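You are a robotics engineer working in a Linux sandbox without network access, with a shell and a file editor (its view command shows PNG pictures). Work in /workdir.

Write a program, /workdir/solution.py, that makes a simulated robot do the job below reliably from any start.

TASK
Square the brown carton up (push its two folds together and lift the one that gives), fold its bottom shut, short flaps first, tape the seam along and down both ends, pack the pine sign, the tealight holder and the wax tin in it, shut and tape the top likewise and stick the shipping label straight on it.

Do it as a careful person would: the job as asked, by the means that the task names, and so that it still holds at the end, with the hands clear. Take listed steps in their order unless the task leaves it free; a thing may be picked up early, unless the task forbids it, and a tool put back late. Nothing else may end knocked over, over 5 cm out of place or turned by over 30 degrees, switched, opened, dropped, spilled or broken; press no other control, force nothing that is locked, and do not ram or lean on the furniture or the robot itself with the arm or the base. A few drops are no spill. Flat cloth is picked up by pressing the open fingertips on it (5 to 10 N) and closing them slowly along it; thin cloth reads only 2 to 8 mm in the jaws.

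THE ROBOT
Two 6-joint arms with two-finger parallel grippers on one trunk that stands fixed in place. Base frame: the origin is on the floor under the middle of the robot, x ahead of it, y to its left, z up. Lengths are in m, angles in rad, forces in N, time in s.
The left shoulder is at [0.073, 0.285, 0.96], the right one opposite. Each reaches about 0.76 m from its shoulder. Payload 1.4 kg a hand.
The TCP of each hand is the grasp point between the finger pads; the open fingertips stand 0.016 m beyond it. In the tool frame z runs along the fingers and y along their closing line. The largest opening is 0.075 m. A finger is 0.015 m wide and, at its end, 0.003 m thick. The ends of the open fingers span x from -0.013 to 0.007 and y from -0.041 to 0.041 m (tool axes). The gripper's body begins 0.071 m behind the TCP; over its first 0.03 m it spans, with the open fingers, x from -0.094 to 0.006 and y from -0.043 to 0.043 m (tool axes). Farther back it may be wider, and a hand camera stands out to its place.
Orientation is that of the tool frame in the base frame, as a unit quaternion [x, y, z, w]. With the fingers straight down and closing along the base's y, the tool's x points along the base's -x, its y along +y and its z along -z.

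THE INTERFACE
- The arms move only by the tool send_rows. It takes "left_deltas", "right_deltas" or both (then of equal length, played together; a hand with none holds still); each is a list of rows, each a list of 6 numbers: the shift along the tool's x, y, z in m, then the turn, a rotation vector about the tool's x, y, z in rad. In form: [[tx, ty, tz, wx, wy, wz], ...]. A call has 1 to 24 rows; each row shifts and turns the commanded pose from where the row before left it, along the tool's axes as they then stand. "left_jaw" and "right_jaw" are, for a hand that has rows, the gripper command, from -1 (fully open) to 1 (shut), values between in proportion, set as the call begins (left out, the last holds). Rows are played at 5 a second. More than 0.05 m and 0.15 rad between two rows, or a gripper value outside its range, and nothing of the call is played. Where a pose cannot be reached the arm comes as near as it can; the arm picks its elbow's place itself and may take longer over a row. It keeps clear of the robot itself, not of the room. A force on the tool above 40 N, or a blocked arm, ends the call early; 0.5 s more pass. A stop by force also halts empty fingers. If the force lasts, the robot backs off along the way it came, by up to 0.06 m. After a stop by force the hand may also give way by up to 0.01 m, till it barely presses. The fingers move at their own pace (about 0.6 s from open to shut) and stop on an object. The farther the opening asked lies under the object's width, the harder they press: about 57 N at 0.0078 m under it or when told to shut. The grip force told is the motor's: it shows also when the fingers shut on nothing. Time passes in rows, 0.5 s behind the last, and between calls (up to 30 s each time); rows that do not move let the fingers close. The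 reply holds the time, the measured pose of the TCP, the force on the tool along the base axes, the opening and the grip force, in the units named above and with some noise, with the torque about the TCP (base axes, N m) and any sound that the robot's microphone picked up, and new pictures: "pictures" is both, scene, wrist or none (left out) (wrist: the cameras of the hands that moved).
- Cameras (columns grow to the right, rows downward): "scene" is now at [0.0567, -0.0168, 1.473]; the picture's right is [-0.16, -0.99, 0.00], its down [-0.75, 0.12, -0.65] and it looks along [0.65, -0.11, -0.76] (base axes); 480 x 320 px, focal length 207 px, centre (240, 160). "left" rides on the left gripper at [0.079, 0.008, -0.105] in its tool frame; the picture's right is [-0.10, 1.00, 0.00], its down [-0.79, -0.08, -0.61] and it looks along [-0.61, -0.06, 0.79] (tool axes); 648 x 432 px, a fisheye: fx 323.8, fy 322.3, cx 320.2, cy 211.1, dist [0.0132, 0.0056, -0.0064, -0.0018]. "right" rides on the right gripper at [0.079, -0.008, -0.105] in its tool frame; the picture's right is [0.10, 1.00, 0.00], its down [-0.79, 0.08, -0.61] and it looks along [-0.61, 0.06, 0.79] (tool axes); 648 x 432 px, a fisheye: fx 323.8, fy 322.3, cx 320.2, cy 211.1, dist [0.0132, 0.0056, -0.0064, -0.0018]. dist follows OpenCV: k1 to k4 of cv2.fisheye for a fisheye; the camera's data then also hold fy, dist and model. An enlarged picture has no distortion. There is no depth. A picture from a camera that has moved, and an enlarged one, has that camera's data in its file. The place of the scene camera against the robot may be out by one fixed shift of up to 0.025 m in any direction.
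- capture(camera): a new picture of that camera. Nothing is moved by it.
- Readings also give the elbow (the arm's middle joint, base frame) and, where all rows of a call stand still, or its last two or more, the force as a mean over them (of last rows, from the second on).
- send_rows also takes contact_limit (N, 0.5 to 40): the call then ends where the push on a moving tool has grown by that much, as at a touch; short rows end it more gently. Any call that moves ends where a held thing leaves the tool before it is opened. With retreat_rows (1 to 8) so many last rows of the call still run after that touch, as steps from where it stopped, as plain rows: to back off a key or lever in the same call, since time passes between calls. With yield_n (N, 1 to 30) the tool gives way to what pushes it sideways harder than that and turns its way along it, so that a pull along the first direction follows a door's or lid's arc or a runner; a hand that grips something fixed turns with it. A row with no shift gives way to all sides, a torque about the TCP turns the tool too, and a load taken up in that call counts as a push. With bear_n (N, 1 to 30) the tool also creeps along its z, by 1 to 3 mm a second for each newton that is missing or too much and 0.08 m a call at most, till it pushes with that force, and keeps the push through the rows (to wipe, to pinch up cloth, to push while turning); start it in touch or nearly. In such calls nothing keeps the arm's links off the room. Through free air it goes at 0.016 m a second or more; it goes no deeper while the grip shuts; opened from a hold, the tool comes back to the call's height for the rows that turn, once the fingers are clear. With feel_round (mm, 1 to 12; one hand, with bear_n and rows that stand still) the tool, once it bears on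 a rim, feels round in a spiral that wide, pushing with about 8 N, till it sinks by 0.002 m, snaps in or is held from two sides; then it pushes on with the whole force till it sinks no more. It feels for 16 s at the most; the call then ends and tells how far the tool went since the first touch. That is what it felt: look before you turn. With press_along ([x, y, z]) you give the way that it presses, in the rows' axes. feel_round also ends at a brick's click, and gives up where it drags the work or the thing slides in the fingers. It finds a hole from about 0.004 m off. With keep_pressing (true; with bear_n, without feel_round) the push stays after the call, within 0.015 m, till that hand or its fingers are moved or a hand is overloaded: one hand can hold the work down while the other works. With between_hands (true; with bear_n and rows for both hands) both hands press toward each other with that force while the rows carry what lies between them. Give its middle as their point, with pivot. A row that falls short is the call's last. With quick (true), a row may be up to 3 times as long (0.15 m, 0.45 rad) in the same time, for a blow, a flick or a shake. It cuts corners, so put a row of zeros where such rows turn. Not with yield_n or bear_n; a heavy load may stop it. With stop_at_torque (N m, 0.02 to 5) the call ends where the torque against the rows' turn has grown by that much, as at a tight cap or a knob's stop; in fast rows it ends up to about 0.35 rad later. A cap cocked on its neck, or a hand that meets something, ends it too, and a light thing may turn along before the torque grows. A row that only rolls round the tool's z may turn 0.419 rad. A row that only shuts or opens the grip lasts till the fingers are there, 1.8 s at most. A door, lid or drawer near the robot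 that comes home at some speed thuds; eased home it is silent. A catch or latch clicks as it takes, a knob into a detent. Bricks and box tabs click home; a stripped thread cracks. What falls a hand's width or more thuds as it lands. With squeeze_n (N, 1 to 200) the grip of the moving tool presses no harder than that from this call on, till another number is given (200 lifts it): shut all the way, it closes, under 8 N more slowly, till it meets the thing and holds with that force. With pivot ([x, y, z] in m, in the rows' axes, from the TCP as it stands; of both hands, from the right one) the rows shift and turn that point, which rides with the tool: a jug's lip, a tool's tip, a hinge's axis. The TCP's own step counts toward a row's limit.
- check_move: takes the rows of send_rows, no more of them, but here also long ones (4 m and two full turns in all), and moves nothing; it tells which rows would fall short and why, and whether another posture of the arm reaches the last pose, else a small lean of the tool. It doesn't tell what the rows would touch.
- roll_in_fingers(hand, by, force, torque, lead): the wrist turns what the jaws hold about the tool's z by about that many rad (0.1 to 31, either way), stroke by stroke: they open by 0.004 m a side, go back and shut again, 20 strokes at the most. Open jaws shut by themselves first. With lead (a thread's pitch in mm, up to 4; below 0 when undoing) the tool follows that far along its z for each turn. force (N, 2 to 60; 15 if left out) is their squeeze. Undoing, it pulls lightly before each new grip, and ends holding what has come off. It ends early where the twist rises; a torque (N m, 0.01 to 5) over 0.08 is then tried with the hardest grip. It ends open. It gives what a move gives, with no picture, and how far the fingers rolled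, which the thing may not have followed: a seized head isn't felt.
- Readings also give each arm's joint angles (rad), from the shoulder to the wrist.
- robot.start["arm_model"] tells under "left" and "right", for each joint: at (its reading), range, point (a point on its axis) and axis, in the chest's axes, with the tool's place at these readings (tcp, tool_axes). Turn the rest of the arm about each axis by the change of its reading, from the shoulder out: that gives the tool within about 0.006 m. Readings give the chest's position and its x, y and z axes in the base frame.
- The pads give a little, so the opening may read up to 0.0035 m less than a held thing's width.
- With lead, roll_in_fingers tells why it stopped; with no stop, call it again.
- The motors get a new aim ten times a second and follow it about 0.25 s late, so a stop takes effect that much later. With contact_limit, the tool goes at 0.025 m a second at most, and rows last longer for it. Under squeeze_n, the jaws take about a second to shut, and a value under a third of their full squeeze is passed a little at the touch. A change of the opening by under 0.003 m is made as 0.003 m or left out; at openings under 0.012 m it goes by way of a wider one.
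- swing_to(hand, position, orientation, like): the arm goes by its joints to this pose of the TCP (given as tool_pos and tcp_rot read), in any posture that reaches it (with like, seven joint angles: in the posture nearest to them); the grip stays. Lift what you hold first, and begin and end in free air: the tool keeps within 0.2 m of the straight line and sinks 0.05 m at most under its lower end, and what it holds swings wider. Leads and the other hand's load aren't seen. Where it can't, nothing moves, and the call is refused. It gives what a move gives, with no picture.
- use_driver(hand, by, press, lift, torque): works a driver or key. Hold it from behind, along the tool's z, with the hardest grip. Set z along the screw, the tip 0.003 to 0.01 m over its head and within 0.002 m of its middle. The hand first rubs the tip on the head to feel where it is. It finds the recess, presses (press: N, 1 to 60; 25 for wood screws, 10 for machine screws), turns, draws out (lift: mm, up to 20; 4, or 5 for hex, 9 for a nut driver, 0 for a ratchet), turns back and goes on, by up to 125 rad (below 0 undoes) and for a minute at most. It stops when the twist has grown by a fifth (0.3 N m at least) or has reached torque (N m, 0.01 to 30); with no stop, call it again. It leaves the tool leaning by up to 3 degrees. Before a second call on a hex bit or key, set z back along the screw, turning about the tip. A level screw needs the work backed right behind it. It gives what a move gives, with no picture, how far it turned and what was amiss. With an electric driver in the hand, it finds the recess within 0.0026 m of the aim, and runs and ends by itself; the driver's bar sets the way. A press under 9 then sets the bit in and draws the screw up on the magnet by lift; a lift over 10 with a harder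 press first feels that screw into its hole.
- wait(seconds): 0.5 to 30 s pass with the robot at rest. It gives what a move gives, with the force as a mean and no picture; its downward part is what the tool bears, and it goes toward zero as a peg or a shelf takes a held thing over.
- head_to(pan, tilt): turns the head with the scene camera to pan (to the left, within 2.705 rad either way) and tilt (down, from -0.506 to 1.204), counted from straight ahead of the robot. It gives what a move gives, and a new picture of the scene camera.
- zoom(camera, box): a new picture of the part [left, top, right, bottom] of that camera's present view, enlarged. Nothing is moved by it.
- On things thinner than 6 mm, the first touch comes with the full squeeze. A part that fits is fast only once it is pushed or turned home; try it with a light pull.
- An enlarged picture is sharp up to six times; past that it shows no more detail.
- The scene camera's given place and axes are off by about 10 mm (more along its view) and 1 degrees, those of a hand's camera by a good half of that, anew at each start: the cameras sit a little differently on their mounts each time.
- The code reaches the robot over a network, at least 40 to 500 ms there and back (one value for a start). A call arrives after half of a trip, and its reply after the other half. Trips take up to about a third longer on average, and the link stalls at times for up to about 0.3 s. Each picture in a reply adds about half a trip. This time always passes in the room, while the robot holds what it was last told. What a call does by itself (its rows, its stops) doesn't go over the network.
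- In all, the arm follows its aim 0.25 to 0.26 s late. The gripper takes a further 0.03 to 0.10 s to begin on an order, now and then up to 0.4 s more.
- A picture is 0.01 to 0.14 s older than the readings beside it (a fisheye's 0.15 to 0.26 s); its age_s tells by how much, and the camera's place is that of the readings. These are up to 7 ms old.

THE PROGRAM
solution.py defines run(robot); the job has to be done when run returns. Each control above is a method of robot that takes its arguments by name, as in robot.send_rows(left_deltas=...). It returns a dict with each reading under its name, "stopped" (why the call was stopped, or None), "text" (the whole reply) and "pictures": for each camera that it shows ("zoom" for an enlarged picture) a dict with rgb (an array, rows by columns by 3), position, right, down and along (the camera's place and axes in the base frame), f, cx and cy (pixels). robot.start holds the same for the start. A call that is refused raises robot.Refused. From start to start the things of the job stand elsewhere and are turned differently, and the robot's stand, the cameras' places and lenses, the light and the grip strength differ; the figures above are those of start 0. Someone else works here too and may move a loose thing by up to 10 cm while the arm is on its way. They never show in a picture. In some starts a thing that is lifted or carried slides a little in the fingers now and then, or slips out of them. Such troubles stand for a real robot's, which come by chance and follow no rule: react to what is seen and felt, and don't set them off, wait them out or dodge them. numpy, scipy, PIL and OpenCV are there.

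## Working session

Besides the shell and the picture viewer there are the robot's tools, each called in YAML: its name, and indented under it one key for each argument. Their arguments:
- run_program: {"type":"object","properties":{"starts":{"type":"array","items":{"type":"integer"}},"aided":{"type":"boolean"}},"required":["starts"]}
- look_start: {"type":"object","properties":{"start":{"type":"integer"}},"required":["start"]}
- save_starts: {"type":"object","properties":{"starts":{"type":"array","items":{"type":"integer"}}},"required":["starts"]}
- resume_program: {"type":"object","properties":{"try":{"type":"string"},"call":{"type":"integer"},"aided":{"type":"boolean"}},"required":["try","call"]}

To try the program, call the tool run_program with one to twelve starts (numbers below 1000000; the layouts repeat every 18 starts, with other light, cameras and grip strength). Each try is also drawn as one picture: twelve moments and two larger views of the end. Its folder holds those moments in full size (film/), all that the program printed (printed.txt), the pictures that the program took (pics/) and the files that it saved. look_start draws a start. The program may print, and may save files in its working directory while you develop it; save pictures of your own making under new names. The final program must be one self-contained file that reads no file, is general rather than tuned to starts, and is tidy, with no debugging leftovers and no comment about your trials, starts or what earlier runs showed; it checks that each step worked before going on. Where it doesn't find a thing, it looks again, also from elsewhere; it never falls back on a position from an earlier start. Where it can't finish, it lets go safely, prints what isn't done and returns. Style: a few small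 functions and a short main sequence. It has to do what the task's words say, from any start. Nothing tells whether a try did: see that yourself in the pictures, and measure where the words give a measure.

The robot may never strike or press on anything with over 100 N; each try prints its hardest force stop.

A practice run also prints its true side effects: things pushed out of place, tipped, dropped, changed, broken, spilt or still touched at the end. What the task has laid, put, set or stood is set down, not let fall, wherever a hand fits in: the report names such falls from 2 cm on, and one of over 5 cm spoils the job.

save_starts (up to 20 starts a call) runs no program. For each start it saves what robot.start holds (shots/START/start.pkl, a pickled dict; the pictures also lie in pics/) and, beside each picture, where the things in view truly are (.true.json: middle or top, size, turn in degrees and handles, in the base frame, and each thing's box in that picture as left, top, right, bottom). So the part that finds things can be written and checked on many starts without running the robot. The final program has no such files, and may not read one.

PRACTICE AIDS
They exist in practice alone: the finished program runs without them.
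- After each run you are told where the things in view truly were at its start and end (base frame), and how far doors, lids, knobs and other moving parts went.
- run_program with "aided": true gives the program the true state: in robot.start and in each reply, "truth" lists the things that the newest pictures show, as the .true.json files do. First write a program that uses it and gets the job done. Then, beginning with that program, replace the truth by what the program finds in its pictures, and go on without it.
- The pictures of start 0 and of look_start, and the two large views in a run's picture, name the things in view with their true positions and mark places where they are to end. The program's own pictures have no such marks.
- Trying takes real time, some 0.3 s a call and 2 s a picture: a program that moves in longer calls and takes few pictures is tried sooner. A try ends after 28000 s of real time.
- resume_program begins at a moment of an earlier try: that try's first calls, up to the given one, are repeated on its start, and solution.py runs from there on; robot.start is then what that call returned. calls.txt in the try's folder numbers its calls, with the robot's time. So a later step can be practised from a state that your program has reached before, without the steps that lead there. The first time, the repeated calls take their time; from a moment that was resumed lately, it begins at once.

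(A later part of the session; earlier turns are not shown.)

```bash
cd /workdir && cat src/d_head.py src/e_square.py
```

```text
class Eyes:
    """The head camera, and what is known of the things on the table."""

    def __init__(self, robot, arms):
        self.robot, self.arms, self.things = robot, arms, arms.things
        self.mount, self.whole, self.box, self.site, self.table_edge = np.zeros(6), None, None, None, None
        self.lying_gun, self.may_have_turns = None, {LYING}

    def hidden(self, with_load=True):
        return np.vstack([self.arms.body(hand)[:None if with_load else BODY_BALLS] for hand in SIDE])

    def overview(self):
        self.whole = View(self.robot.head_to(pan=0, tilt=1.0)['pictures']['scene'], self.mount, None, self.hidden())
        return self.whole

    def look(self, point, size, with_load=True):
        """An enlarged picture that reaches size up and down from a point."""
        half = min(160, size * self.whole.focal / ((point - self.whole.eye) @ self.whole.axes[:, 2])) * np.array([1.5, 1])
        middle = np.clip(self.whole.project(point), half, [480, 320] - half)
        reply = self.robot.zoom(camera='scene', box=[int(v) for v in (*(middle - half), *(middle + half))])
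        return View(reply['pictures']['zoom'], self.mount, self.whole, self.hidden(with_load))

    def board(self, name, size, colour, near, swing):
        middle = self.whole.peak(colour, BOARD, 0.22, near, (0.28, 0.32))
        view, shape = self.look(middle, 0.24), slab(size, TABLE)
        x = fit(view, shape, colour, [*middle[:2], 0], 0.08, swing)
        expect(view.quality(shape(x), colour)[1] > 0.08, f'the {name} is not found')
        self.things[name] = standing(x, size, TABLE)
        return view, shape, x

    def take_stock(self):
        """Find everything anew; gives the sights that the camera can be checked by."""
        self.overview()
        sights = [self.board('black board', BLACK_BOARD, 'black', (0.5, 0.38), 30),
                  self.board('red board', RED_BOARD, 'maroon', (0.45, -0.4), 90),
                  self.find_carton(self.whole.peak('card', TABLE + 0.03, 0.25, (0.42, 0), (0.25, 0.4)))]
        middle, board = self.box.middle, self.things['black board']
        self.things['feeder'] = Block(board.middle + board.axes @ [0.083, 0.072, 0.045], board.axes, np.array([0.069, 0.06, 0.0375]))
        self.things['leaflet'] = leaflet(fit(self.whole, leaflet_shape, 'grey', [middle[0] + 0.2, middle[1], 0], 0.13, 5))
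        self.table_edge = table_edge(self.whole, middle)
        return sights

    def survey(self):
        """Find the things, and how the camera sits: by the things' sizes, the robot's own plate and its fingertips."""
        self.mount[0] -= plate_offset(self.overview())
        self.mount = calibrate(self.take_stock() + [(self.whole, plate_shape, ZERO)], self.mount)
        self.whole.remount(self.mount)
        self.gun()
        self.mount[:2] += self.fingertip_offset()[:2] * [0.5, 1]
        self.arms.park()
        self.take_stock()

    def fingertip_offset(self):
        middle, offsets = np.array([np.clip(self.box.foot[0] - 0.03, 0.33, 0.44), self.box.middle[1], TABLE + 0.1]), []

        def pose(hand, tilt, toward):
            return Pose(middle + 0.04 * SIDE[hand] * LEFT, leaning(hand, self.box._replace(yaw=0), tilt, toward, 180))

        self.arms.travel(opening=0, **{hand: pose(hand, *best(lambda *style: min(0.03, self.arms.room(**{hand: [pose(hand, *style)]})),
                                                               (25, 33, 41), (45, 60, 75))) for hand in SIDE})
        self.arms.grip(left=0, right=0)
        view = self.look(middle, 0.09)
        for hand in SIDE:
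            tip = self.arms.where(hand)
            pixel = fingertip(view, tip, self.arms.reading(hand)[1][:, 2])
            offsets += [] if pixel is None else [tip - view.at_height(pixel, tip[2])]
        return np.mean(offsets or [ZERO], 0)

    def foresee(self, **changes):
        self.box = self.box._replace(**changes)
        self.things['carton'] = self.box.block()

    def shows_carton(self, view, box):
        shown, edges, colour = view.quality((box.faces(), NOTHING), 'card')
        return shown > 0.25 and edges > 0.13 and colour > 0.25

    def carton(self, **changes):
        """The carton, looked for where it should be after the given changes, and then around there."""
        self.foresee(**changes)
        view = self.look(self.box.block().middle, 0.19)
        box = fit_carton(view, self.box)
        if np.abs(np.subtract(box.flaps, self.box.flaps)).max() > 25:
            box = fit_carton(view, box._replace(skew=self.box.skew))
        if self.shows_carton(view, box):
            self.foresee(**box._asdict())
        else:
            self.find_carton(self.box.middle)
        self.may_have_turns = {self.box.turns}
        return self.box

    def find_carton(self, middle):
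        """Look for the carton in a wide picture, in each of the ways that it may lie."""
        view, found = self.look(middle, 0.27), []
        for turns in self.may_have_turns:
            for skew in (FLAT, 32, 54, 83) if turns == LYING else (90,):
                guess = self.box if self.box and self.box.turns == turns else Carton(ZERO, 0, turns)
                guess = guess._replace(foot=on_table(middle), skew=skew)
                found.append(fit_carton(view, guess._replace(foot=2 * guess.foot - on_table(guess.middle)), 0.11, 40))
        box = max(found, key=lambda box: view.merit((box.faces(), NOTHING), 'card'))
        expect(self.shows_carton(view, box), 'the carton is not found')
        self.box = box
        self.foresee()
        return view, lambda x: (box._replace(foot=on_table(x), yaw=x[2], skew=FLAT).faces(), NOTHING), carton_numbers(box)[:3]

    def foresee_gun(self, gun):
        self.lying_gun, self.things['gun'] = gun, gun.block()

    def gun(self):
        """The lying gun, looked for where it should be and by its red hub."""
        def shape(x):
            return gun_shape(lying_gun(x))

        board = self.things['black board'].middle
        view = self.look(board, 0.22)
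        found = [fit(view, shape, 'red', [*view.peak('red', BOARD + 0.055, 0.075, board, (0.28, 0.28))[:2], 0], 0.009, 180)]
        if self.lying_gun:
            roll = self.lying_gun.roller + self.lying_gun.axes @ ROLL
            known = np.array([*roll[:2], yaw_of(self.lying_gun.axes[:, 0])])
            found += [known, fit(view, shape, 'red', known, 0.012, 5)]
        x = max(found, key=lambda x: view.merit(shape(x), 'red'))
        expect(view.quality(shape(x), 'red')[1] > 0.14, 'the tape gun is not found')
        self.foresee_gun(lying_gun(x))
        return self.lying_gun

    def held_gun(self, guess):
        view = self.look(guess.roller + guess.axes @ [-0.1, 0.03, 0], 0.14, with_load=False)
        gun = fit_held_gun(view, guess, self.arms.where('left', ZERO))
        expect(view.quality(gun_shape(gun), 'red')[1] > 0.1, 'the tape gun is not seen in the hand')
        return gun


# ---------------------------------------------------------------- squaring up


def aimed(box, ahead=0, aside=0, spin=0):
    """Fingers down, then pointed ahead and to the left by so many degrees."""
    return box.axes @ turn(AHEAD, aside) @ turn(LEFT, -ahead) @ down(spin)


def approach(arms, look, poses, **how):
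    """Bring hands to their poses before a thing, and follow it if it has been moved meanwhile."""
    thing = look()
    for _ in range(4):
        goals = poses(thing)
        arms.travel(**goals, **how)
        thing = look()
        if all(norm(pose.point - goals[hand].point) < 0.012 for hand, pose in poses(thing).items()):
            return thing
    raise Trouble('it does not stay in its place')


def board_gaps(arms, box):
    corners = box.corners() * [1, 1, 0] + (TABLE + 0.007) * UP
    return [arms.things[name].gap(corners).min() for name in ('black board', 'red board', 'leaflet')]


def pin(box, style, inward, height):
    """The left fingertips at the carton's near (side 1) or far edge, where the lower layer stands out a little.
    They come inward by a swing about the shoulder, which keeps their height."""
    side, lean, aside = style
    arm = box.foot + 0.04 * box.along - 0.1255 * side * box.across - shoulder('left')
    swing = yawed(np.degrees(inward / (np.cross(UP, arm) @ box.across)) * side)
    return Pose(shoulder('left') + swing @ arm + height * UP, swing @ aimed(box, side * lean, aside, -90))


def pin_style(arms, eyes, box):
    """The best way to pin the carton where it lies, and the room that it leaves."""
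    def room(*style):
        poses = [pin(box, style, inward, 0.005) for inward in (-0.022, 0.01)]
        on_top = pin(box, style, -0.014, 0).point[0] - eyes.table_edge
        return min(0.01, on_top, arms.room(['carton'], left=poses)) - 0.0002 * (14 - style[1])

    style = best(room, (1, -1), (14, 8), (-5, -20))
    return style, room(*style)


def flat_place(arms, eyes, box):
    def at(x, y):
        return box._replace(foot=on_table([x, y]), yaw=0)

    def merit(x):
        return pin_style(arms, eyes, at(x, 0.02))[1] + min(board_gaps(arms, at(x, 0.02))[2], 0.03) - 0.02 * abs(x - 0.39)

    x, = best(merit, max(0.315, eyes.table_edge + 0.1) + np.arange(0, 0.13, 0.01))
    return at(x, *best(lambda y: min(*board_gaps(arms, at(x, y))[:2], 0.03) - 0.05 * abs(y - 0.03), np.arange(-0.1, 0.2, 0.005)))


def lay_out(arms, eyes):
    """Drag the flat carton to where there is room beside both folds and at one of its open edges."""
    def hands(box, height=0.0, force=0.0):
        axes = {hand: aimed(box, np.interp(box.foot[0], [0.33, 0.45], [3, 18]), -15 * SIDE[hand]) for hand in SIDE}
        return {hand: Pose(box.foot + ahead * box.across + s * box.along + (0.008 + height) * UP, axes[hand], -force * UP)
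                for hand, s in (('left', 0.05), ('right', -0.2))}

    box = eyes.box
    goal = flat_place(arms, eyes, box)
    ahead = max(0, 0.335 - min(box.foot[0], goal.foot[0]))
    for _ in range(4):
        if (norm(box.foot - goal.foot) < 0.03 and abs(box.yaw) < 5 and min(board_gaps(arms, box)) > min(board_gaps(arms, goal)) - 0.01
                and pin_style(arms, eyes, box)[1] > 0.001):
            return
        box = approach(arms, eyes.carton, lambda box: hands(box, 0.035), opening=0)
        arms.move(step=0.012, rest=1, **in_step(hands(box), hands(box, 0, 8), hands(goal, 0, 8)))
        for _ in range(2):
            for hand in SIDE:
                arms.trim(hand, AHEAD, LEFT)
            arms.move(rest=1, **hands(goal, 0, 8))
        arms.move(step=0.015, **in_step(hands(goal, 0, 2), hands(goal, 0.05)))
        box = eyes.carton(foot=goal.foot, yaw=0)


def pin_lower_layer(arms, eyes, style):
    """Bring the fingertips over the lower layer till they meet the upper one, and press down there."""
    hover = 0.0055
    for _ in range(4):
        box = eyes.carton()
        arms.move(step=0.008, rest=1, left=[pin(box, style, -0.015, height) for height in (0.02, -0.008)])
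        floor, height = arms.where('left')[2], -0.005
        for _ in range(10):
            short = floor + hover - arms.where('left')[2]
            if short < 0.0007:
                break
            height += min(short, 0.003)
            arms.move(left=pin(box, style, -0.015, height))
        arms.move(rest=1, left=[pin(box, style, inward, height) for inward in np.linspace(-0.015, 0.007, 8)])
        came_at = arms.where('left')[2] - floor
        arms.move(step=0.003, rest=2, left=[pin(box, style, 0.009, height - 0.008), pin(box, style, 0.009, floor - TABLE + CARD).pushing(-16 * UP)])
        rests_at = arms.where('left')[2] - floor  # DEV log(arms, 'came %.4f rests %.4f' % (came_at, rests_at))
        if 0.001 < rests_at < 0.0055:
            return eyes.carton()
        hover = np.clip(came_at + (0.0015 if rests_at < 0.003 else -0.002), 0.0045, 0.008)
        arms.move(step=0.01, left=[pin(box, style, 0.006, 0.012), pin(box, style, -0.005, 0.02)])
    raise Trouble('the lower layer is not pinned')


def loosen(arms, eyes):
    """Start the stiff folds: hold the lower layer down, and push the fold that gives up toward that finger."""
    def finger(box, skew, out=0.0, height=0.0):
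        under = 0.006 * (sin(skew) * box.along + cos(skew) * UP)
        return Pose(box.fold(skew) - 0.07 * style[0] * box.across - under - out * box.along + height * UP, aimed(box, 4, 30))

    def push(skew, force, press=0.0):
        pose = finger(box, skew, 0, floor)
        way = unit(held.point - pose.point)
        return dict(left=held.pushing(-18 * UP - 0.6 * force * way * [1, 1, 0]), right=pose.pushing(force * way - press * UP))

    style = pin_style(arms, eyes, eyes.box)[0]
    approach(arms, eyes.carton, lambda box: dict(left=pin(box, style, -0.015, 0.03), right=finger(box, 0, 0.02, 0.035)), opening=0)
    box = pin_lower_layer(arms, eyes, style)
    held = Pose(arms.where('left'), arms.aim('left').axes)
    arms.move(step=0.006, rest=1, right=[finger(box, 0, 0.012, height) for height in (0.025, -0.005)])
    floor = arms.where('right')[2] - TABLE
    arms.move(step=0.004, rest=1, right=[finger(box, 1, 0.012, floor + 0.002), finger(box, 1, -0.004, floor + 0.001)])
    arms.move(step=0.006, rest=2, **in_step(push(1, 2, 2), push(1, 8, 3)))
    for stage in ((10, 11), (17, 14), (23, 15), (26, 17)):
        arms.move(step=0.006, rest=2, **push(*stage))
        if arms.where('right')[2] - floor > box.fold(15)[2] or norm(arms.lag('right')) > 0.035:
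            break
    arms.move(rest=6, **{hand: arms.aim(hand) for hand in SIDE})
    arms.move(step=0.01, **in_step(push(18, 6), push(8, 1)))
    arms.move(step=0.015, left=[held, pin(box, style, -0.005, 0.06)], right=[finger(box, 0, 0.025, z) for z in (0.02, 0.05)])
    eyes.foresee(skew=FLAT)


def push_folds(arms, eyes):
    """Push the two folds together and lift the one that gives, till the carton leans the other way."""
    def hands(box, skew, force=0.0, lean=0.0, out=0.0, height=0.0):
        foot = box.foot - 0.012 * box.across
        fixed, gives = foot + HALF_LENGTH * box.along, box._replace(foot=foot).fold(skew)
        way = unit(gives - fixed)
        left = fixed + (0.003 + out) * box.along + (floor['left'] + 0.001 + height) * UP
        right = gives - (0.009 + out) * box.along + (floor['right'] + height - 0.15 * sin(bite) - CARD) * UP
        return dict(left=Pose(left, aimed(box, ahead, -lean), force * way * [1, 1, 0.3]),
                    right=Pose(right, aimed(box, ahead, np.interp(skew, [10, 70], [10, 0])), -force * way))

    def push(*stages, rest=1):
        arms.move(step=0.008, rest=rest, **in_step(*(hands(box, *stage) for stage in stages)))

    box, floor = eyes.box, dict.fromkeys(SIDE, 0.0)
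    bite, ahead = min(box.skew, 8), np.interp(box.foot[0], [0.35, 0.47], [5, 20])
    box = approach(arms, eyes.carton, lambda box: hands(box, box.skew, 0, 0, 0.014, 0.035), opening=0)
    arms.move(step=0.005, rest=1, **hands(box, bite, 0, 0, 0.014, -0.008))
    floor = {hand: arms.where(hand)[2] - TABLE for hand in SIDE}
    push((box.skew, 0, 0, 0.014, 0.003), (box.skew, 0, 0, -0.004, 0.002), rest=2)
    for stage in ((box.skew, 8), (12, 12), (28, 12), (45, 11)):
        push((max(stage[0], box.skew), stage[1]), rest=2)
    box = eyes.carton(skew=45)
    expect(box.skew > 28, 'the carton does not open')
    push((60, 8, 3))
    box = box._replace(foot=box.foot + min(0, -0.09 - box.foot[1]) * box.along)
    push((62, 6, 8))
    box = eyes.carton(foot=box.foot + arms.lag('right') * [0, -1, 0], skew=62)
    floor['left'] = arms.where('left')[2] - TABLE
    push((65, 6, 10), (78, 5, 25), (90, 4, 35), (100, 4, 42), (110, 4, 50), (124, 4, 55), rest=15)
    arms.move(step=0.012, **in_step(*(hands(box, skew, 0, 45) for skew in (105, 90, 75, 60)), hands(box, 60, 0, 45, 0.03, 0.05)))
    eyes.foresee(skew=75)


def press_over(arms, eyes):
    """Lean the carton over as far as its folds go, from where it springs back to square."""
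    def finger(box, skew, height=0.0, force=0.0):
        moment = 0.55 * np.clip((skew - box.skew) / 48, 0, 1)
        push = (moment / 0.15 + force * cos(skew)) / sin(skew) * box.along - force * UP
        return Pose(box.fold(skew) + 0.025 * box.along + (CARD + height) * UP, aimed(box, 8, 5), push if force else ZERO)

    def stop(box, out=0.0, height=0.0, force=0.0):
        return Pose(box.foot + (HALF_LENGTH + CARD + out) * box.along + (0.006 + height) * UP, aimed(box, 10, -48), -force * box.along)

    box = approach(arms, eyes.carton, lambda box: dict(left=stop(box, 0.02, 0.02), right=finger(box, box.skew, 0.03)), opening=0)
    arms.move(step=0.005, rest=1, left=stop(box, 0.002), right=finger(box, box.skew, -0.006))
    height = (arms.where('right') - finger(box, box.skew).point)[2]
    arms.move(step=0.007, **in_step(*(dict(left=stop(box, 0, 0, 2), right=finger(box, skew, height, 6)) for skew in np.linspace(box.skew, 105, 4))))
    arms.move(step=0.015, left=[stop(box, 0.05, 0.02), stop(box, 0.11, 0.05)])
    arms.move(step=0.007, rest=10, right=[finger(box, skew, height, 6) for skew in (115, 127, 139)])
    arms.move(step=0.01, right=[finger(box, skew, height, 5) for skew in (125, 112, 104)] + [finger(box, 98, height), finger(box, 98, 0.05)])
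    eyes.foresee(skew=90)


def square_up(arms, eyes):
    for _ in range(6):
        skew = eyes.carton().skew
        if abs(skew - 90) < 4:
            return
        if skew < 15:
            lay_out(arms, eyes)
            loosen(arms, eyes)
        (push_folds if skew < 55 else press_over)(arms, eyes)
    raise Trouble('the carton is not square')
```

```bash
cd /workdir && cat src/f_turn.py src/g_flaps.py
```

```text
# ---------------------------------------------------------------- moving and tipping the carton


def leaning(hand, box, tilt, toward, spin=0):
    """Fingers at the hand's end of the carton: tilted from level toward ahead (0) or down (90), and spun about their length."""
    inward, lean = -SIDE[hand] * box.along, cos(toward) * box.across - sin(toward) * UP
    return frame(cos(tilt) * inward + sin(tilt) * lean, lean) @ yawed(spin)


def touching(point, normal, axes, force=0.0):
    """The leading edge of the fingertips on a surface, pressing on it."""
    return Pose(point, axes, -force * normal, np.array([np.interp(normal @ axes[:, 0], [-0.1, 0.1], [0.005, -0.011]), 0, 0.015]))


def on_end(hand, box, point, style, out=0.0, force=0.0):
    """The open jaws astride the end wall's edge: one finger's pad on that wall, across from a point in the carton's middle plane."""
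    outward, pad = SIDE[hand] * box.along, np.array([-0.003, -0.0375 * sin(style[2]), 0.016])
    return Pose(point + (HALF_LENGTH + CARD + out) * outward, leaning(hand, box, *style), -force * outward, pad)


def slide(arms, eyes, foot, yaw, near=0.015, straight=4):
    """Take the carton between the hands and slide it to a place."""
    def hand_at(hand, box, style, out=0.0, force=0.0):
        return on_end(hand, box, box.middle + (0.038 if box.turns in (LYING, LYING_TAPED) else 0.02) * UP, style, out, force)

    def hands(box, *how):
        return {hand: hand_at(hand, box, styles[hand], *how) for hand in SIDE}

    def room(hand, style):
        return min(0.012, arms.room(['carton'], 0.075, **{hand: [hand_at(hand, b, style, 0.02) for b in (box, goal)]}))

    for _ in range(4):
        box = eyes.carton()
        if norm(box.foot - foot) < near and abs(box.yaw - yaw) < straight:
            return
        goal = box._replace(foot=foot, yaw=yaw)
        styles = {hand: best(lambda *style: room(hand, style), (30, 38), (70, 85, 58), (90, -90)) for hand in SIDE}  # DEV print(styles, [round(float(room(h, styles[h])), 3) for h in SIDE])
        box = approach(arms, eyes.carton, lambda box: hands(box, 0.045), opening=0.075)
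        squeeze = 3.5 if box.turns == LYING else 6
        arms.move(step=0.01, **in_step(hands(box, -0.002), hands(box, 0, squeeze)))
        way = [box._replace(foot=box.foot + k * (foot - box.foot), yaw=box.yaw + k * (yaw - box.yaw)) for k in (0.33, 0.67, 1)]
        arms.move(step=0.015, rest=1, **in_step(*(hands(b, 0, squeeze) for b in way)))
        for hand in SIDE:
            arms.trim(hand, goal.across)
        arms.move(rest=1, **hands(goal, 0, squeeze))
        arms.move(step=0.012, **in_step(hands(goal), hands(goal, 0.05)))
        eyes.foresee(foot=foot, yaw=yaw)
    raise Trouble('the carton does not stay where it is slid to')


def on_upper_flap(box, site, style, angle, lift=0.0):
    """The left hand on the lying carton's upper flap, as the carton rises by angle on its far edge and comes to the site."""
    aside, tilt, flip = style
    k, beyond = np.interp(angle, [25, 72], [0, 1]), LONG_HINGE + (CARD if box.taped else FLAP)
    axes = yawed((1 - k) * box.yaw)
    pivot = (1 - k) * (box.foot + beyond * box.across) + k * (site - (HALF_WIDTH + CARD) * AHEAD)
    edge = pivot + axes @ turn(LEFT, angle) @ [-LONG_HINGE - FLAP - beyond, aside, 2 * HALF_WIDTH + 1.5 * CARD] + lift * UP
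    inward, along, normal = (axes @ turn(LEFT, np.interp(angle, [0, 25, 72, 90], [38, 38, 90, 95]))).T
    fingers = sin(tilt) * inward - cos(tilt) * along
    return Pose(edge + 0.026 * inward, frame(fingers, flip * np.cross(normal, fingers)))


def rising_style(arms, box, site):
    """The best way to stand the carton up from where it lies, and the room that it leaves."""
    def room(*style):
        way = [on_upper_flap(box, site, style, angle, 0.01) for angle in (0, 25, 50, 72, 90)]
        return min(0.02, arms.room(['carton'], 0.04, left=[way[0].back(0.06), *way]))

    style = best(room, (0.035, 0.055), (40, 30), (1, -1))
    return style, room(*style)


def lying_site(arms, eyes, box):
    """The nearest place where the lying carton leaves the left hand room at its open end."""
    def at(x, y, yaw):
        return box._replace(foot=on_table([x, y]), yaw=yaw)

    def merit(*place):
        black, red, leaflet = board_gaps(arms, at(*place))
        room = min(0.012, black + 0.005, red, leaflet + 0.004, rising_style(arms, at(*place), eyes.site)[1])
        return room - 0.02 * norm(at(*place).foot - box.foot) - 0.00005 * abs(place[2] - box.yaw)

    return at(*best(merit, eyes.site[0] + np.arange(-0.02, 0.07, 0.02), eyes.site[1] + np.arange(-0.12, 0.01, 0.03), (0, -10, -20)))


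def stand_up(arms, eyes):
    """Hook the lying carton's upper flap, pinch it as the carton rises on its far edge, and stand it on that end."""
    def pinch(box, *how):
        return on_upper_flap(box, eyes.site, style, *how)

    style = rising_style(arms, eyes.carton(), eyes.site)[0]  # DEV print(rising_style(arms, eyes.box, eyes.site))
    box = approach(arms, eyes.carton, lambda box: dict(left=pinch(box, 0, 0.008).back(0.06)), opening=0.065)
    arms.move(step=0.012, rest=1, left=pinch(box, 0, 0.005))
    arms.grip(left=0.024)
    arms.move(step=0.012, left=[pinch(box, angle) for angle in (8, 16, 22)])
    arms.move(rest=3, opening=0, left=pinch(box, 25))
    expect(0.0005 < arms.gap('left') < 0.008, 'the flap is not between the fingers')
    eyes.may_have_turns = {box.turns, box.turns + 1}
    arms.move(step=0.015, rest=1, left=[pinch(box, *how) for how in ((35, 0.01), (47, 0.02), (60, 0.02), (72, 0.025))])
    arms.trim('left')
    arms.move(step=0.008, rest=1, left=[pinch(box, *how) for how in ((78, 0.012), (84, 0.003), (90, -0.005))])
    arms.grip(left=0.04)
    arms.move(step=0.02, left=[pinch(box, 90, lift) for lift in (0.02, 0.07)])
    eyes.foresee(foot=eyes.site, yaw=0, turns=box.turns + 1, flaps=OPEN, taped=False)


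def lay_down(arms, eyes, foot):
    """Lift the taped carton by its ends, turn it onto its far side and set it down."""
    def hand_at(hand, box, style, k, lift=0.0, out=0.0, force=0.0):
        start, end = box.middle - 0.04 * box.across + 0.015 * UP, foot + 0.015 * AHEAD + (HALF_WIDTH + CARD + 0.04) * UP
        return on_end(hand, box, start + k * (end - start) + lift * UP, np.add(style, [0, 62 * k, 0]), out, force)

    def hands(box, *how):
        return {hand: hand_at(hand, box, styles[hand], *how) for hand in SIDE}

    def room(hand, style):
        way = [hand_at(hand, box, style, *how) for how in ((0, 0, 0.04), (0, 0), (0.5, 0.05), (1, 0.03), (1, -0.005), (1, 0, 0.04))]
        return min(0.012, arms.room(['carton'], 0.075, **{hand: way}))

    box = eyes.carton()
    styles = {hand: best(lambda *style: room(hand, style), (26, 32), (35, 45, 25), (90, -90)) for hand in SIDE}  # DEV print(styles, [round(float(room(h, styles[h])), 3) for h in SIDE])
    box = approach(arms, eyes.carton, lambda box: hands(box, 0, 0, 0.045), opening=0.075)
    arms.move(step=0.01, rest=1, **hands(box, 0, 0, 0.012))
    for hand in SIDE:
        arms.trim(hand, box.across, UP)
    arms.move(step=0.006, rest=2, **in_step(hands(box, 0, 0, -0.004), hands(box, 0, 0, 0, 9)))
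    eyes.may_have_turns = {BOTTOM_UP, LYING_TAPED}
    arms.move(step=0.008, **in_step(*(hands(box, k, lift, 0, 9) for k, lift in ((0.1, 0.025), (0.3, 0.05), (0.55, 0.062), (0.8, 0.06), (1, 0.045)))))
    arms.move(step=0.005, rest=1, **hands(box, 1, -0.008, 0, 6))
    arms.move(step=0.012, **in_step(hands(box, 1), hands(box, 1, 0.005, 0.05)))
    eyes.foresee(foot=foot, turns=LYING_TAPED)


def turn_to(arms, eyes, turns):
    for _ in range(6):
        box = eyes.carton()
        if box.turns == turns:
            return
        if box.turns == BOTTOM_UP:
            place = lying_site(arms, eyes, box._replace(turns=LYING_TAPED, yaw=0))
            slide(arms, eyes, on_table([eyes.site[0], place.foot[1]]), 0, 0.025, 7)
            lay_down(arms, eyes, place.foot)
        else:
            place = lying_site(arms, eyes, box)
            if rising_style(arms, box, eyes.site)[1] < min(0.008, rising_style(arms, place, eyes.site)[1]):
                slide(arms, eyes, place.foot, place.yaw, 0.015, 5)
            stand_up(arms, eyes)
    raise Trouble('the carton does not turn over')


def choose_site(arms, box):
    """Where the carton is to stand: in easy reach, clear of the leaflet, and with room for the right hand."""
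    def merit(x, y):
        black, red, leaflet = np.min([board_gaps(arms, Carton(on_table([x, y]), yaw, UPRIGHT)) for yaw in (0, TAPING_YAW)], 0)
        return min(black, 0.02) + 2 * min(leaflet, 0.03) + 0.1 * min(red, 0.15) - 0.2 * abs(y - 0.03) - 0.1 * abs(x - 0.38)

    nearest = max(0.32, box.corners()[:, 0].min() + 0.085)
    return on_table(best(merit, nearest + np.arange(0, 0.07, 0.01), np.arange(-0.08, 0.12, 0.01)))


# ---------------------------------------------------------------- the flaps

TAPING_YAW = -27


def on_flap(box, flap, angle, reach, out=0.0):
    """A point on a flap's outer face with the flap folded in by angle, the way to its free edge, and its normal."""
    side = 1 if flap in (NEAR, RIGHT_END) else -1
    if flap in (NEAR, FAR):
        inward, hinge = side * box.across, LONG_HINGE * UP - side * HALF_WIDTH * box.across
    else:
        inward, hinge = side * yawed(box.skew - 90) @ box.along, SHORT_HINGE * UP - side * HALF_LENGTH * box.along
    edgeward, normal = cos(angle) * UP + sin(angle) * inward, sin(angle) * UP - cos(angle) * inward
    return box.middle + hinge - CARD / 2 * inward + reach * edgeward + (0.002 + out) * normal, edgeward, normal


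def ease_short_flaps(arms, eyes):
    """Pinch both short flaps, hold the carton square by them and bend their stiff creases once:
    pushed in unbent, they would fold the carton flat again."""
    def pinch(hand, box, angle, height=0.0):
        point, edgeward, normal = on_flap(box, LEFT_END if hand == 'left' else RIGHT_END, angle, 0.047, -0.002)
        across = SIDE[hand] * np.cross(normal, edgeward)
        return Pose(point + height * UP, frame(sin(ahead) * across - cos(ahead) * edgeward, -across))

    def hands(box, *how):
        return {hand: pinch(hand, box, *how) for hand in SIDE}

    box = eyes.carton()
    ahead = np.interp(box.foot[0], [0.33, 0.45], [18, 35])
    box = approach(arms, eyes.carton, lambda box: hands(box, 0, 0.055), opening=0.05)
    arms.move(step=0.012, rest=1, **hands(box, 0))
    arms.grip(left=0, right=0)
    expect(all(0.0005 < arms.gap(hand) < 0.008 for hand in SIDE), 'a short flap is not between the fingers')
    box = box._replace(yaw=box.yaw + (box.skew - 90) / 2, skew=90)
    arms.move(step=0.006, rest=2, **in_step(*(hands(box, angle, -0.004) for angle in (0, -15, -30, -45))))
    arms.move(step=0.008, rest=1, **in_step(*(hands(box, angle) for angle in (-30, -15, 0, 10))))
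    arms.grip(left=0.03, right=0.03)
    arms.move(step=0.015, **hands(box, 0, 0.06))
    eyes.foresee(yaw=box.yaw, skew=90)


def fold_short_flaps(arms, eyes):
    """Bend both short flaps right down into the carton, so that they stay down when let go.
    At first the fingers are spread, which keeps the end walls square."""
    def finger(hand, box, angle, force=0.0, out=0.0):
        point, _, normal = on_flap(box, LEFT_END if hand == 'left' else RIGHT_END, angle, np.interp(angle, [90, 150], [0.055, 0.045]), out)
        tilt = np.interp(angle, [0, 25, 45, 90, 135, 150, 180], [22, 28, 36, 50, 58, 64, 89])
        return touching(point, normal, leaning(hand, box._replace(yaw=box.yaw + box.skew - 90), tilt, 90), force)

    def hands(box, *how):
        return {hand: finger(hand, box, *how) for hand in SIDE}

    for _ in range(3):
        box = eyes.carton()
        if min(box.flaps[LEFT_END], box.flaps[RIGHT_END]) > 88:
            return
        start = np.clip(min(box.flaps[LEFT_END], box.flaps[RIGHT_END]) - 10, 0, 45)
        box = approach(arms, eyes.carton, lambda box: hands(box, start, 0, 0.025), opening=0.06)
        arms.move(step=0.008, rest=1, **in_step(hands(box, start, 0, -0.002), hands(box, start, 1.5)))
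        box = box._replace(yaw=box.yaw + (box.skew - 90) / 2, skew=90)
        arms.move(step=0.005, rest=1, **hands(box, start, 2))
        for hand in SIDE:
            arms.trim(hand, box.across)
        arms.move(step=0.006, **in_step(*(hands(box, a, 4) for a in np.linspace(start + 5, 60, 5))))
        arms.move(step=0.01, opening=0, **in_step(*(hands(box, a, 3) for a in range(75, 151, 15))))
        for hand in SIDE:
            arms.move(step=0.01, rest=2, **{hand: [finger(hand, box, a, 4) for a in (165, 178)]})
            arms.move(step=0.012, **{hand: [finger(hand, box, a, 3) for a in (165, 150)]})
        arms.move(step=0.015, **in_step(*(hands(box, a) for a in (135, 120, 105, 90, 75)), hands(box, 45, 0, 0.035)))
        eyes.foresee(yaw=box.yaw, skew=90, flaps=(0, 0, 97, 97))
    raise Trouble('the short flaps do not stay down')


def on_seam(hand, box, along, across, force=0.0, height=0.0, toward=90):
    point = box.top + along * box.along + across * box.across + height * UP
    return Pose(point, leaning(hand, box, 45, toward), -force * UP, np.array([0.003, 0, 0.016]))


def far_pinch(box, angle, force=ZERO):
    point = on_flap(box, FAR, angle, 0.058, -0.002)[0] - 0.045 * box.along
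    return Pose(point, turn(box.along, -angle) @ leaning('right', box, np.interp(point[0], [0.44, 0.52], [42, 26]), 90), force, ZERO)


def tow(arms, eyes, yaw):
    """Pinch the standing carton's far flap and slide the carton to its site by it. Gives the carton as the hand has it."""
    held = box = approach(arms, eyes.carton, lambda box: dict(right=far_pinch(box, box.flaps[FAR]).back(0.055)), opening=0.05)
    arms.move(step=0.012, rest=1, right=far_pinch(box, box.flaps[FAR]))
    arms.grip(right=0)
    expect(0.0005 < arms.gap('right') < 0.008, 'the far flap is not between the fingers')
    for _ in range(4):
        held = held._replace(foot=held.foot + eyes.site - box.foot, yaw=held.yaw + yaw - box.yaw)
        arms.move(step=0.012, rest=1, right=far_pinch(held, held.flaps[FAR]))
        box = eyes.carton(foot=eyes.site, yaw=yaw)
        if norm(box.foot - eyes.site) < 0.012 and abs(box.yaw - yaw) < 3:
            return held
    raise Trouble('the carton does not follow the hand')


def fold_long_flaps(arms, eyes):
    """Fold the near flap while the right hand steadies the carton by the far one, then that; the right hand keeps both shut."""
    def finger(hand, box, angle, force=0.0, out=0.0, reach=0.062, height=0.0):
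        point, _, normal = on_flap(box, NEAR if hand == 'left' else FAR, angle, reach, out + 0.004 * cos(angle) ** 2)
        along, toward = (np.interp(angle, [30, 75], [0, 0.02]), 45 + angle / 4) if hand == 'left' else (-0.04, 85)
        return Pose(point + along * box.along + height * UP, leaning(hand, box, 42, toward), -force * normal, np.array([0, 0, 0.016]))

    def fold(hand, flap, stages):
        for angle, force in stages:
            steady = dict(right=far_pinch(held, 25, -4 * UP - force * cos(angle) * box.across)) if hand == 'left' else {}
            arms.move(step=0.008, rest=1, **{hand: finger(hand, box, angle, force)}, **steady)
            arms.trim(hand, on_flap(box, flap, angle, 0)[1])

    held = tow(arms, eyes, TAPING_YAW)
    arms.travel(left=finger('left', eyes.box, 0, 0, 0.025, height=0.04), opening=0)
    arms.move(step=0.008, right=[far_pinch(held, angle, -5 * UP) for angle in (15, 30, 45)])
    arms.move(step=0.008, rest=1, left=finger('left', eyes.box, 0, 0, 0.02), right=far_pinch(held, 25, -4 * UP))
    box = eyes.carton(flaps=(eyes.box.flaps[NEAR], 25, 90, 90))
    arms.move(step=0.008, rest=1, left=finger('left', box, 0))
    arms.trim('left', UP, box.along)
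    fold('left', NEAR, ((15, 5), (30, 8), (45, 7), (60, 6), (75, 5), (90, 8)))
    arms.move(step=0.01, right=[far_pinch(held, 55, -2 * UP), far_pinch(held, 40)])
    arms.move(rest=2, opening=0.045, right=far_pinch(held, 35))
    arms.move(step=0.015, right=far_pinch(held, 30).back(0.06))
    arms.move(step=0.015, opening=0, right=[finger('right', box, 25, 0, 0.02, 0.085), finger('right', box, 25, 0, 0.012)])
    fold('right', FAR, ((45, 2), (60, 3), (75, 4), (90, 8)))
    arms.move(step=0.008, rest=1, left=on_seam('left', box, 0.025, -0.018, 10, toward=68), right=on_seam('right', box, -0.04, 0.012, 10))
    for along, force, opening in ((-0.05, 10, 0), (-0.062, 12, 0.046), (-0.075, 15, 0.046)):
        arms.trim('right', box.across, box.along)
        arms.move(step=0.006, rest=1, opening=opening, right=on_seam('right', box, along, 0.012 * (opening == 0), force))
    arms.withdraw('left', by=0.08)
    expect(min(eyes.carton(flaps=SHUT).flaps[:2]) > 80, 'the long flaps are not shut')
```

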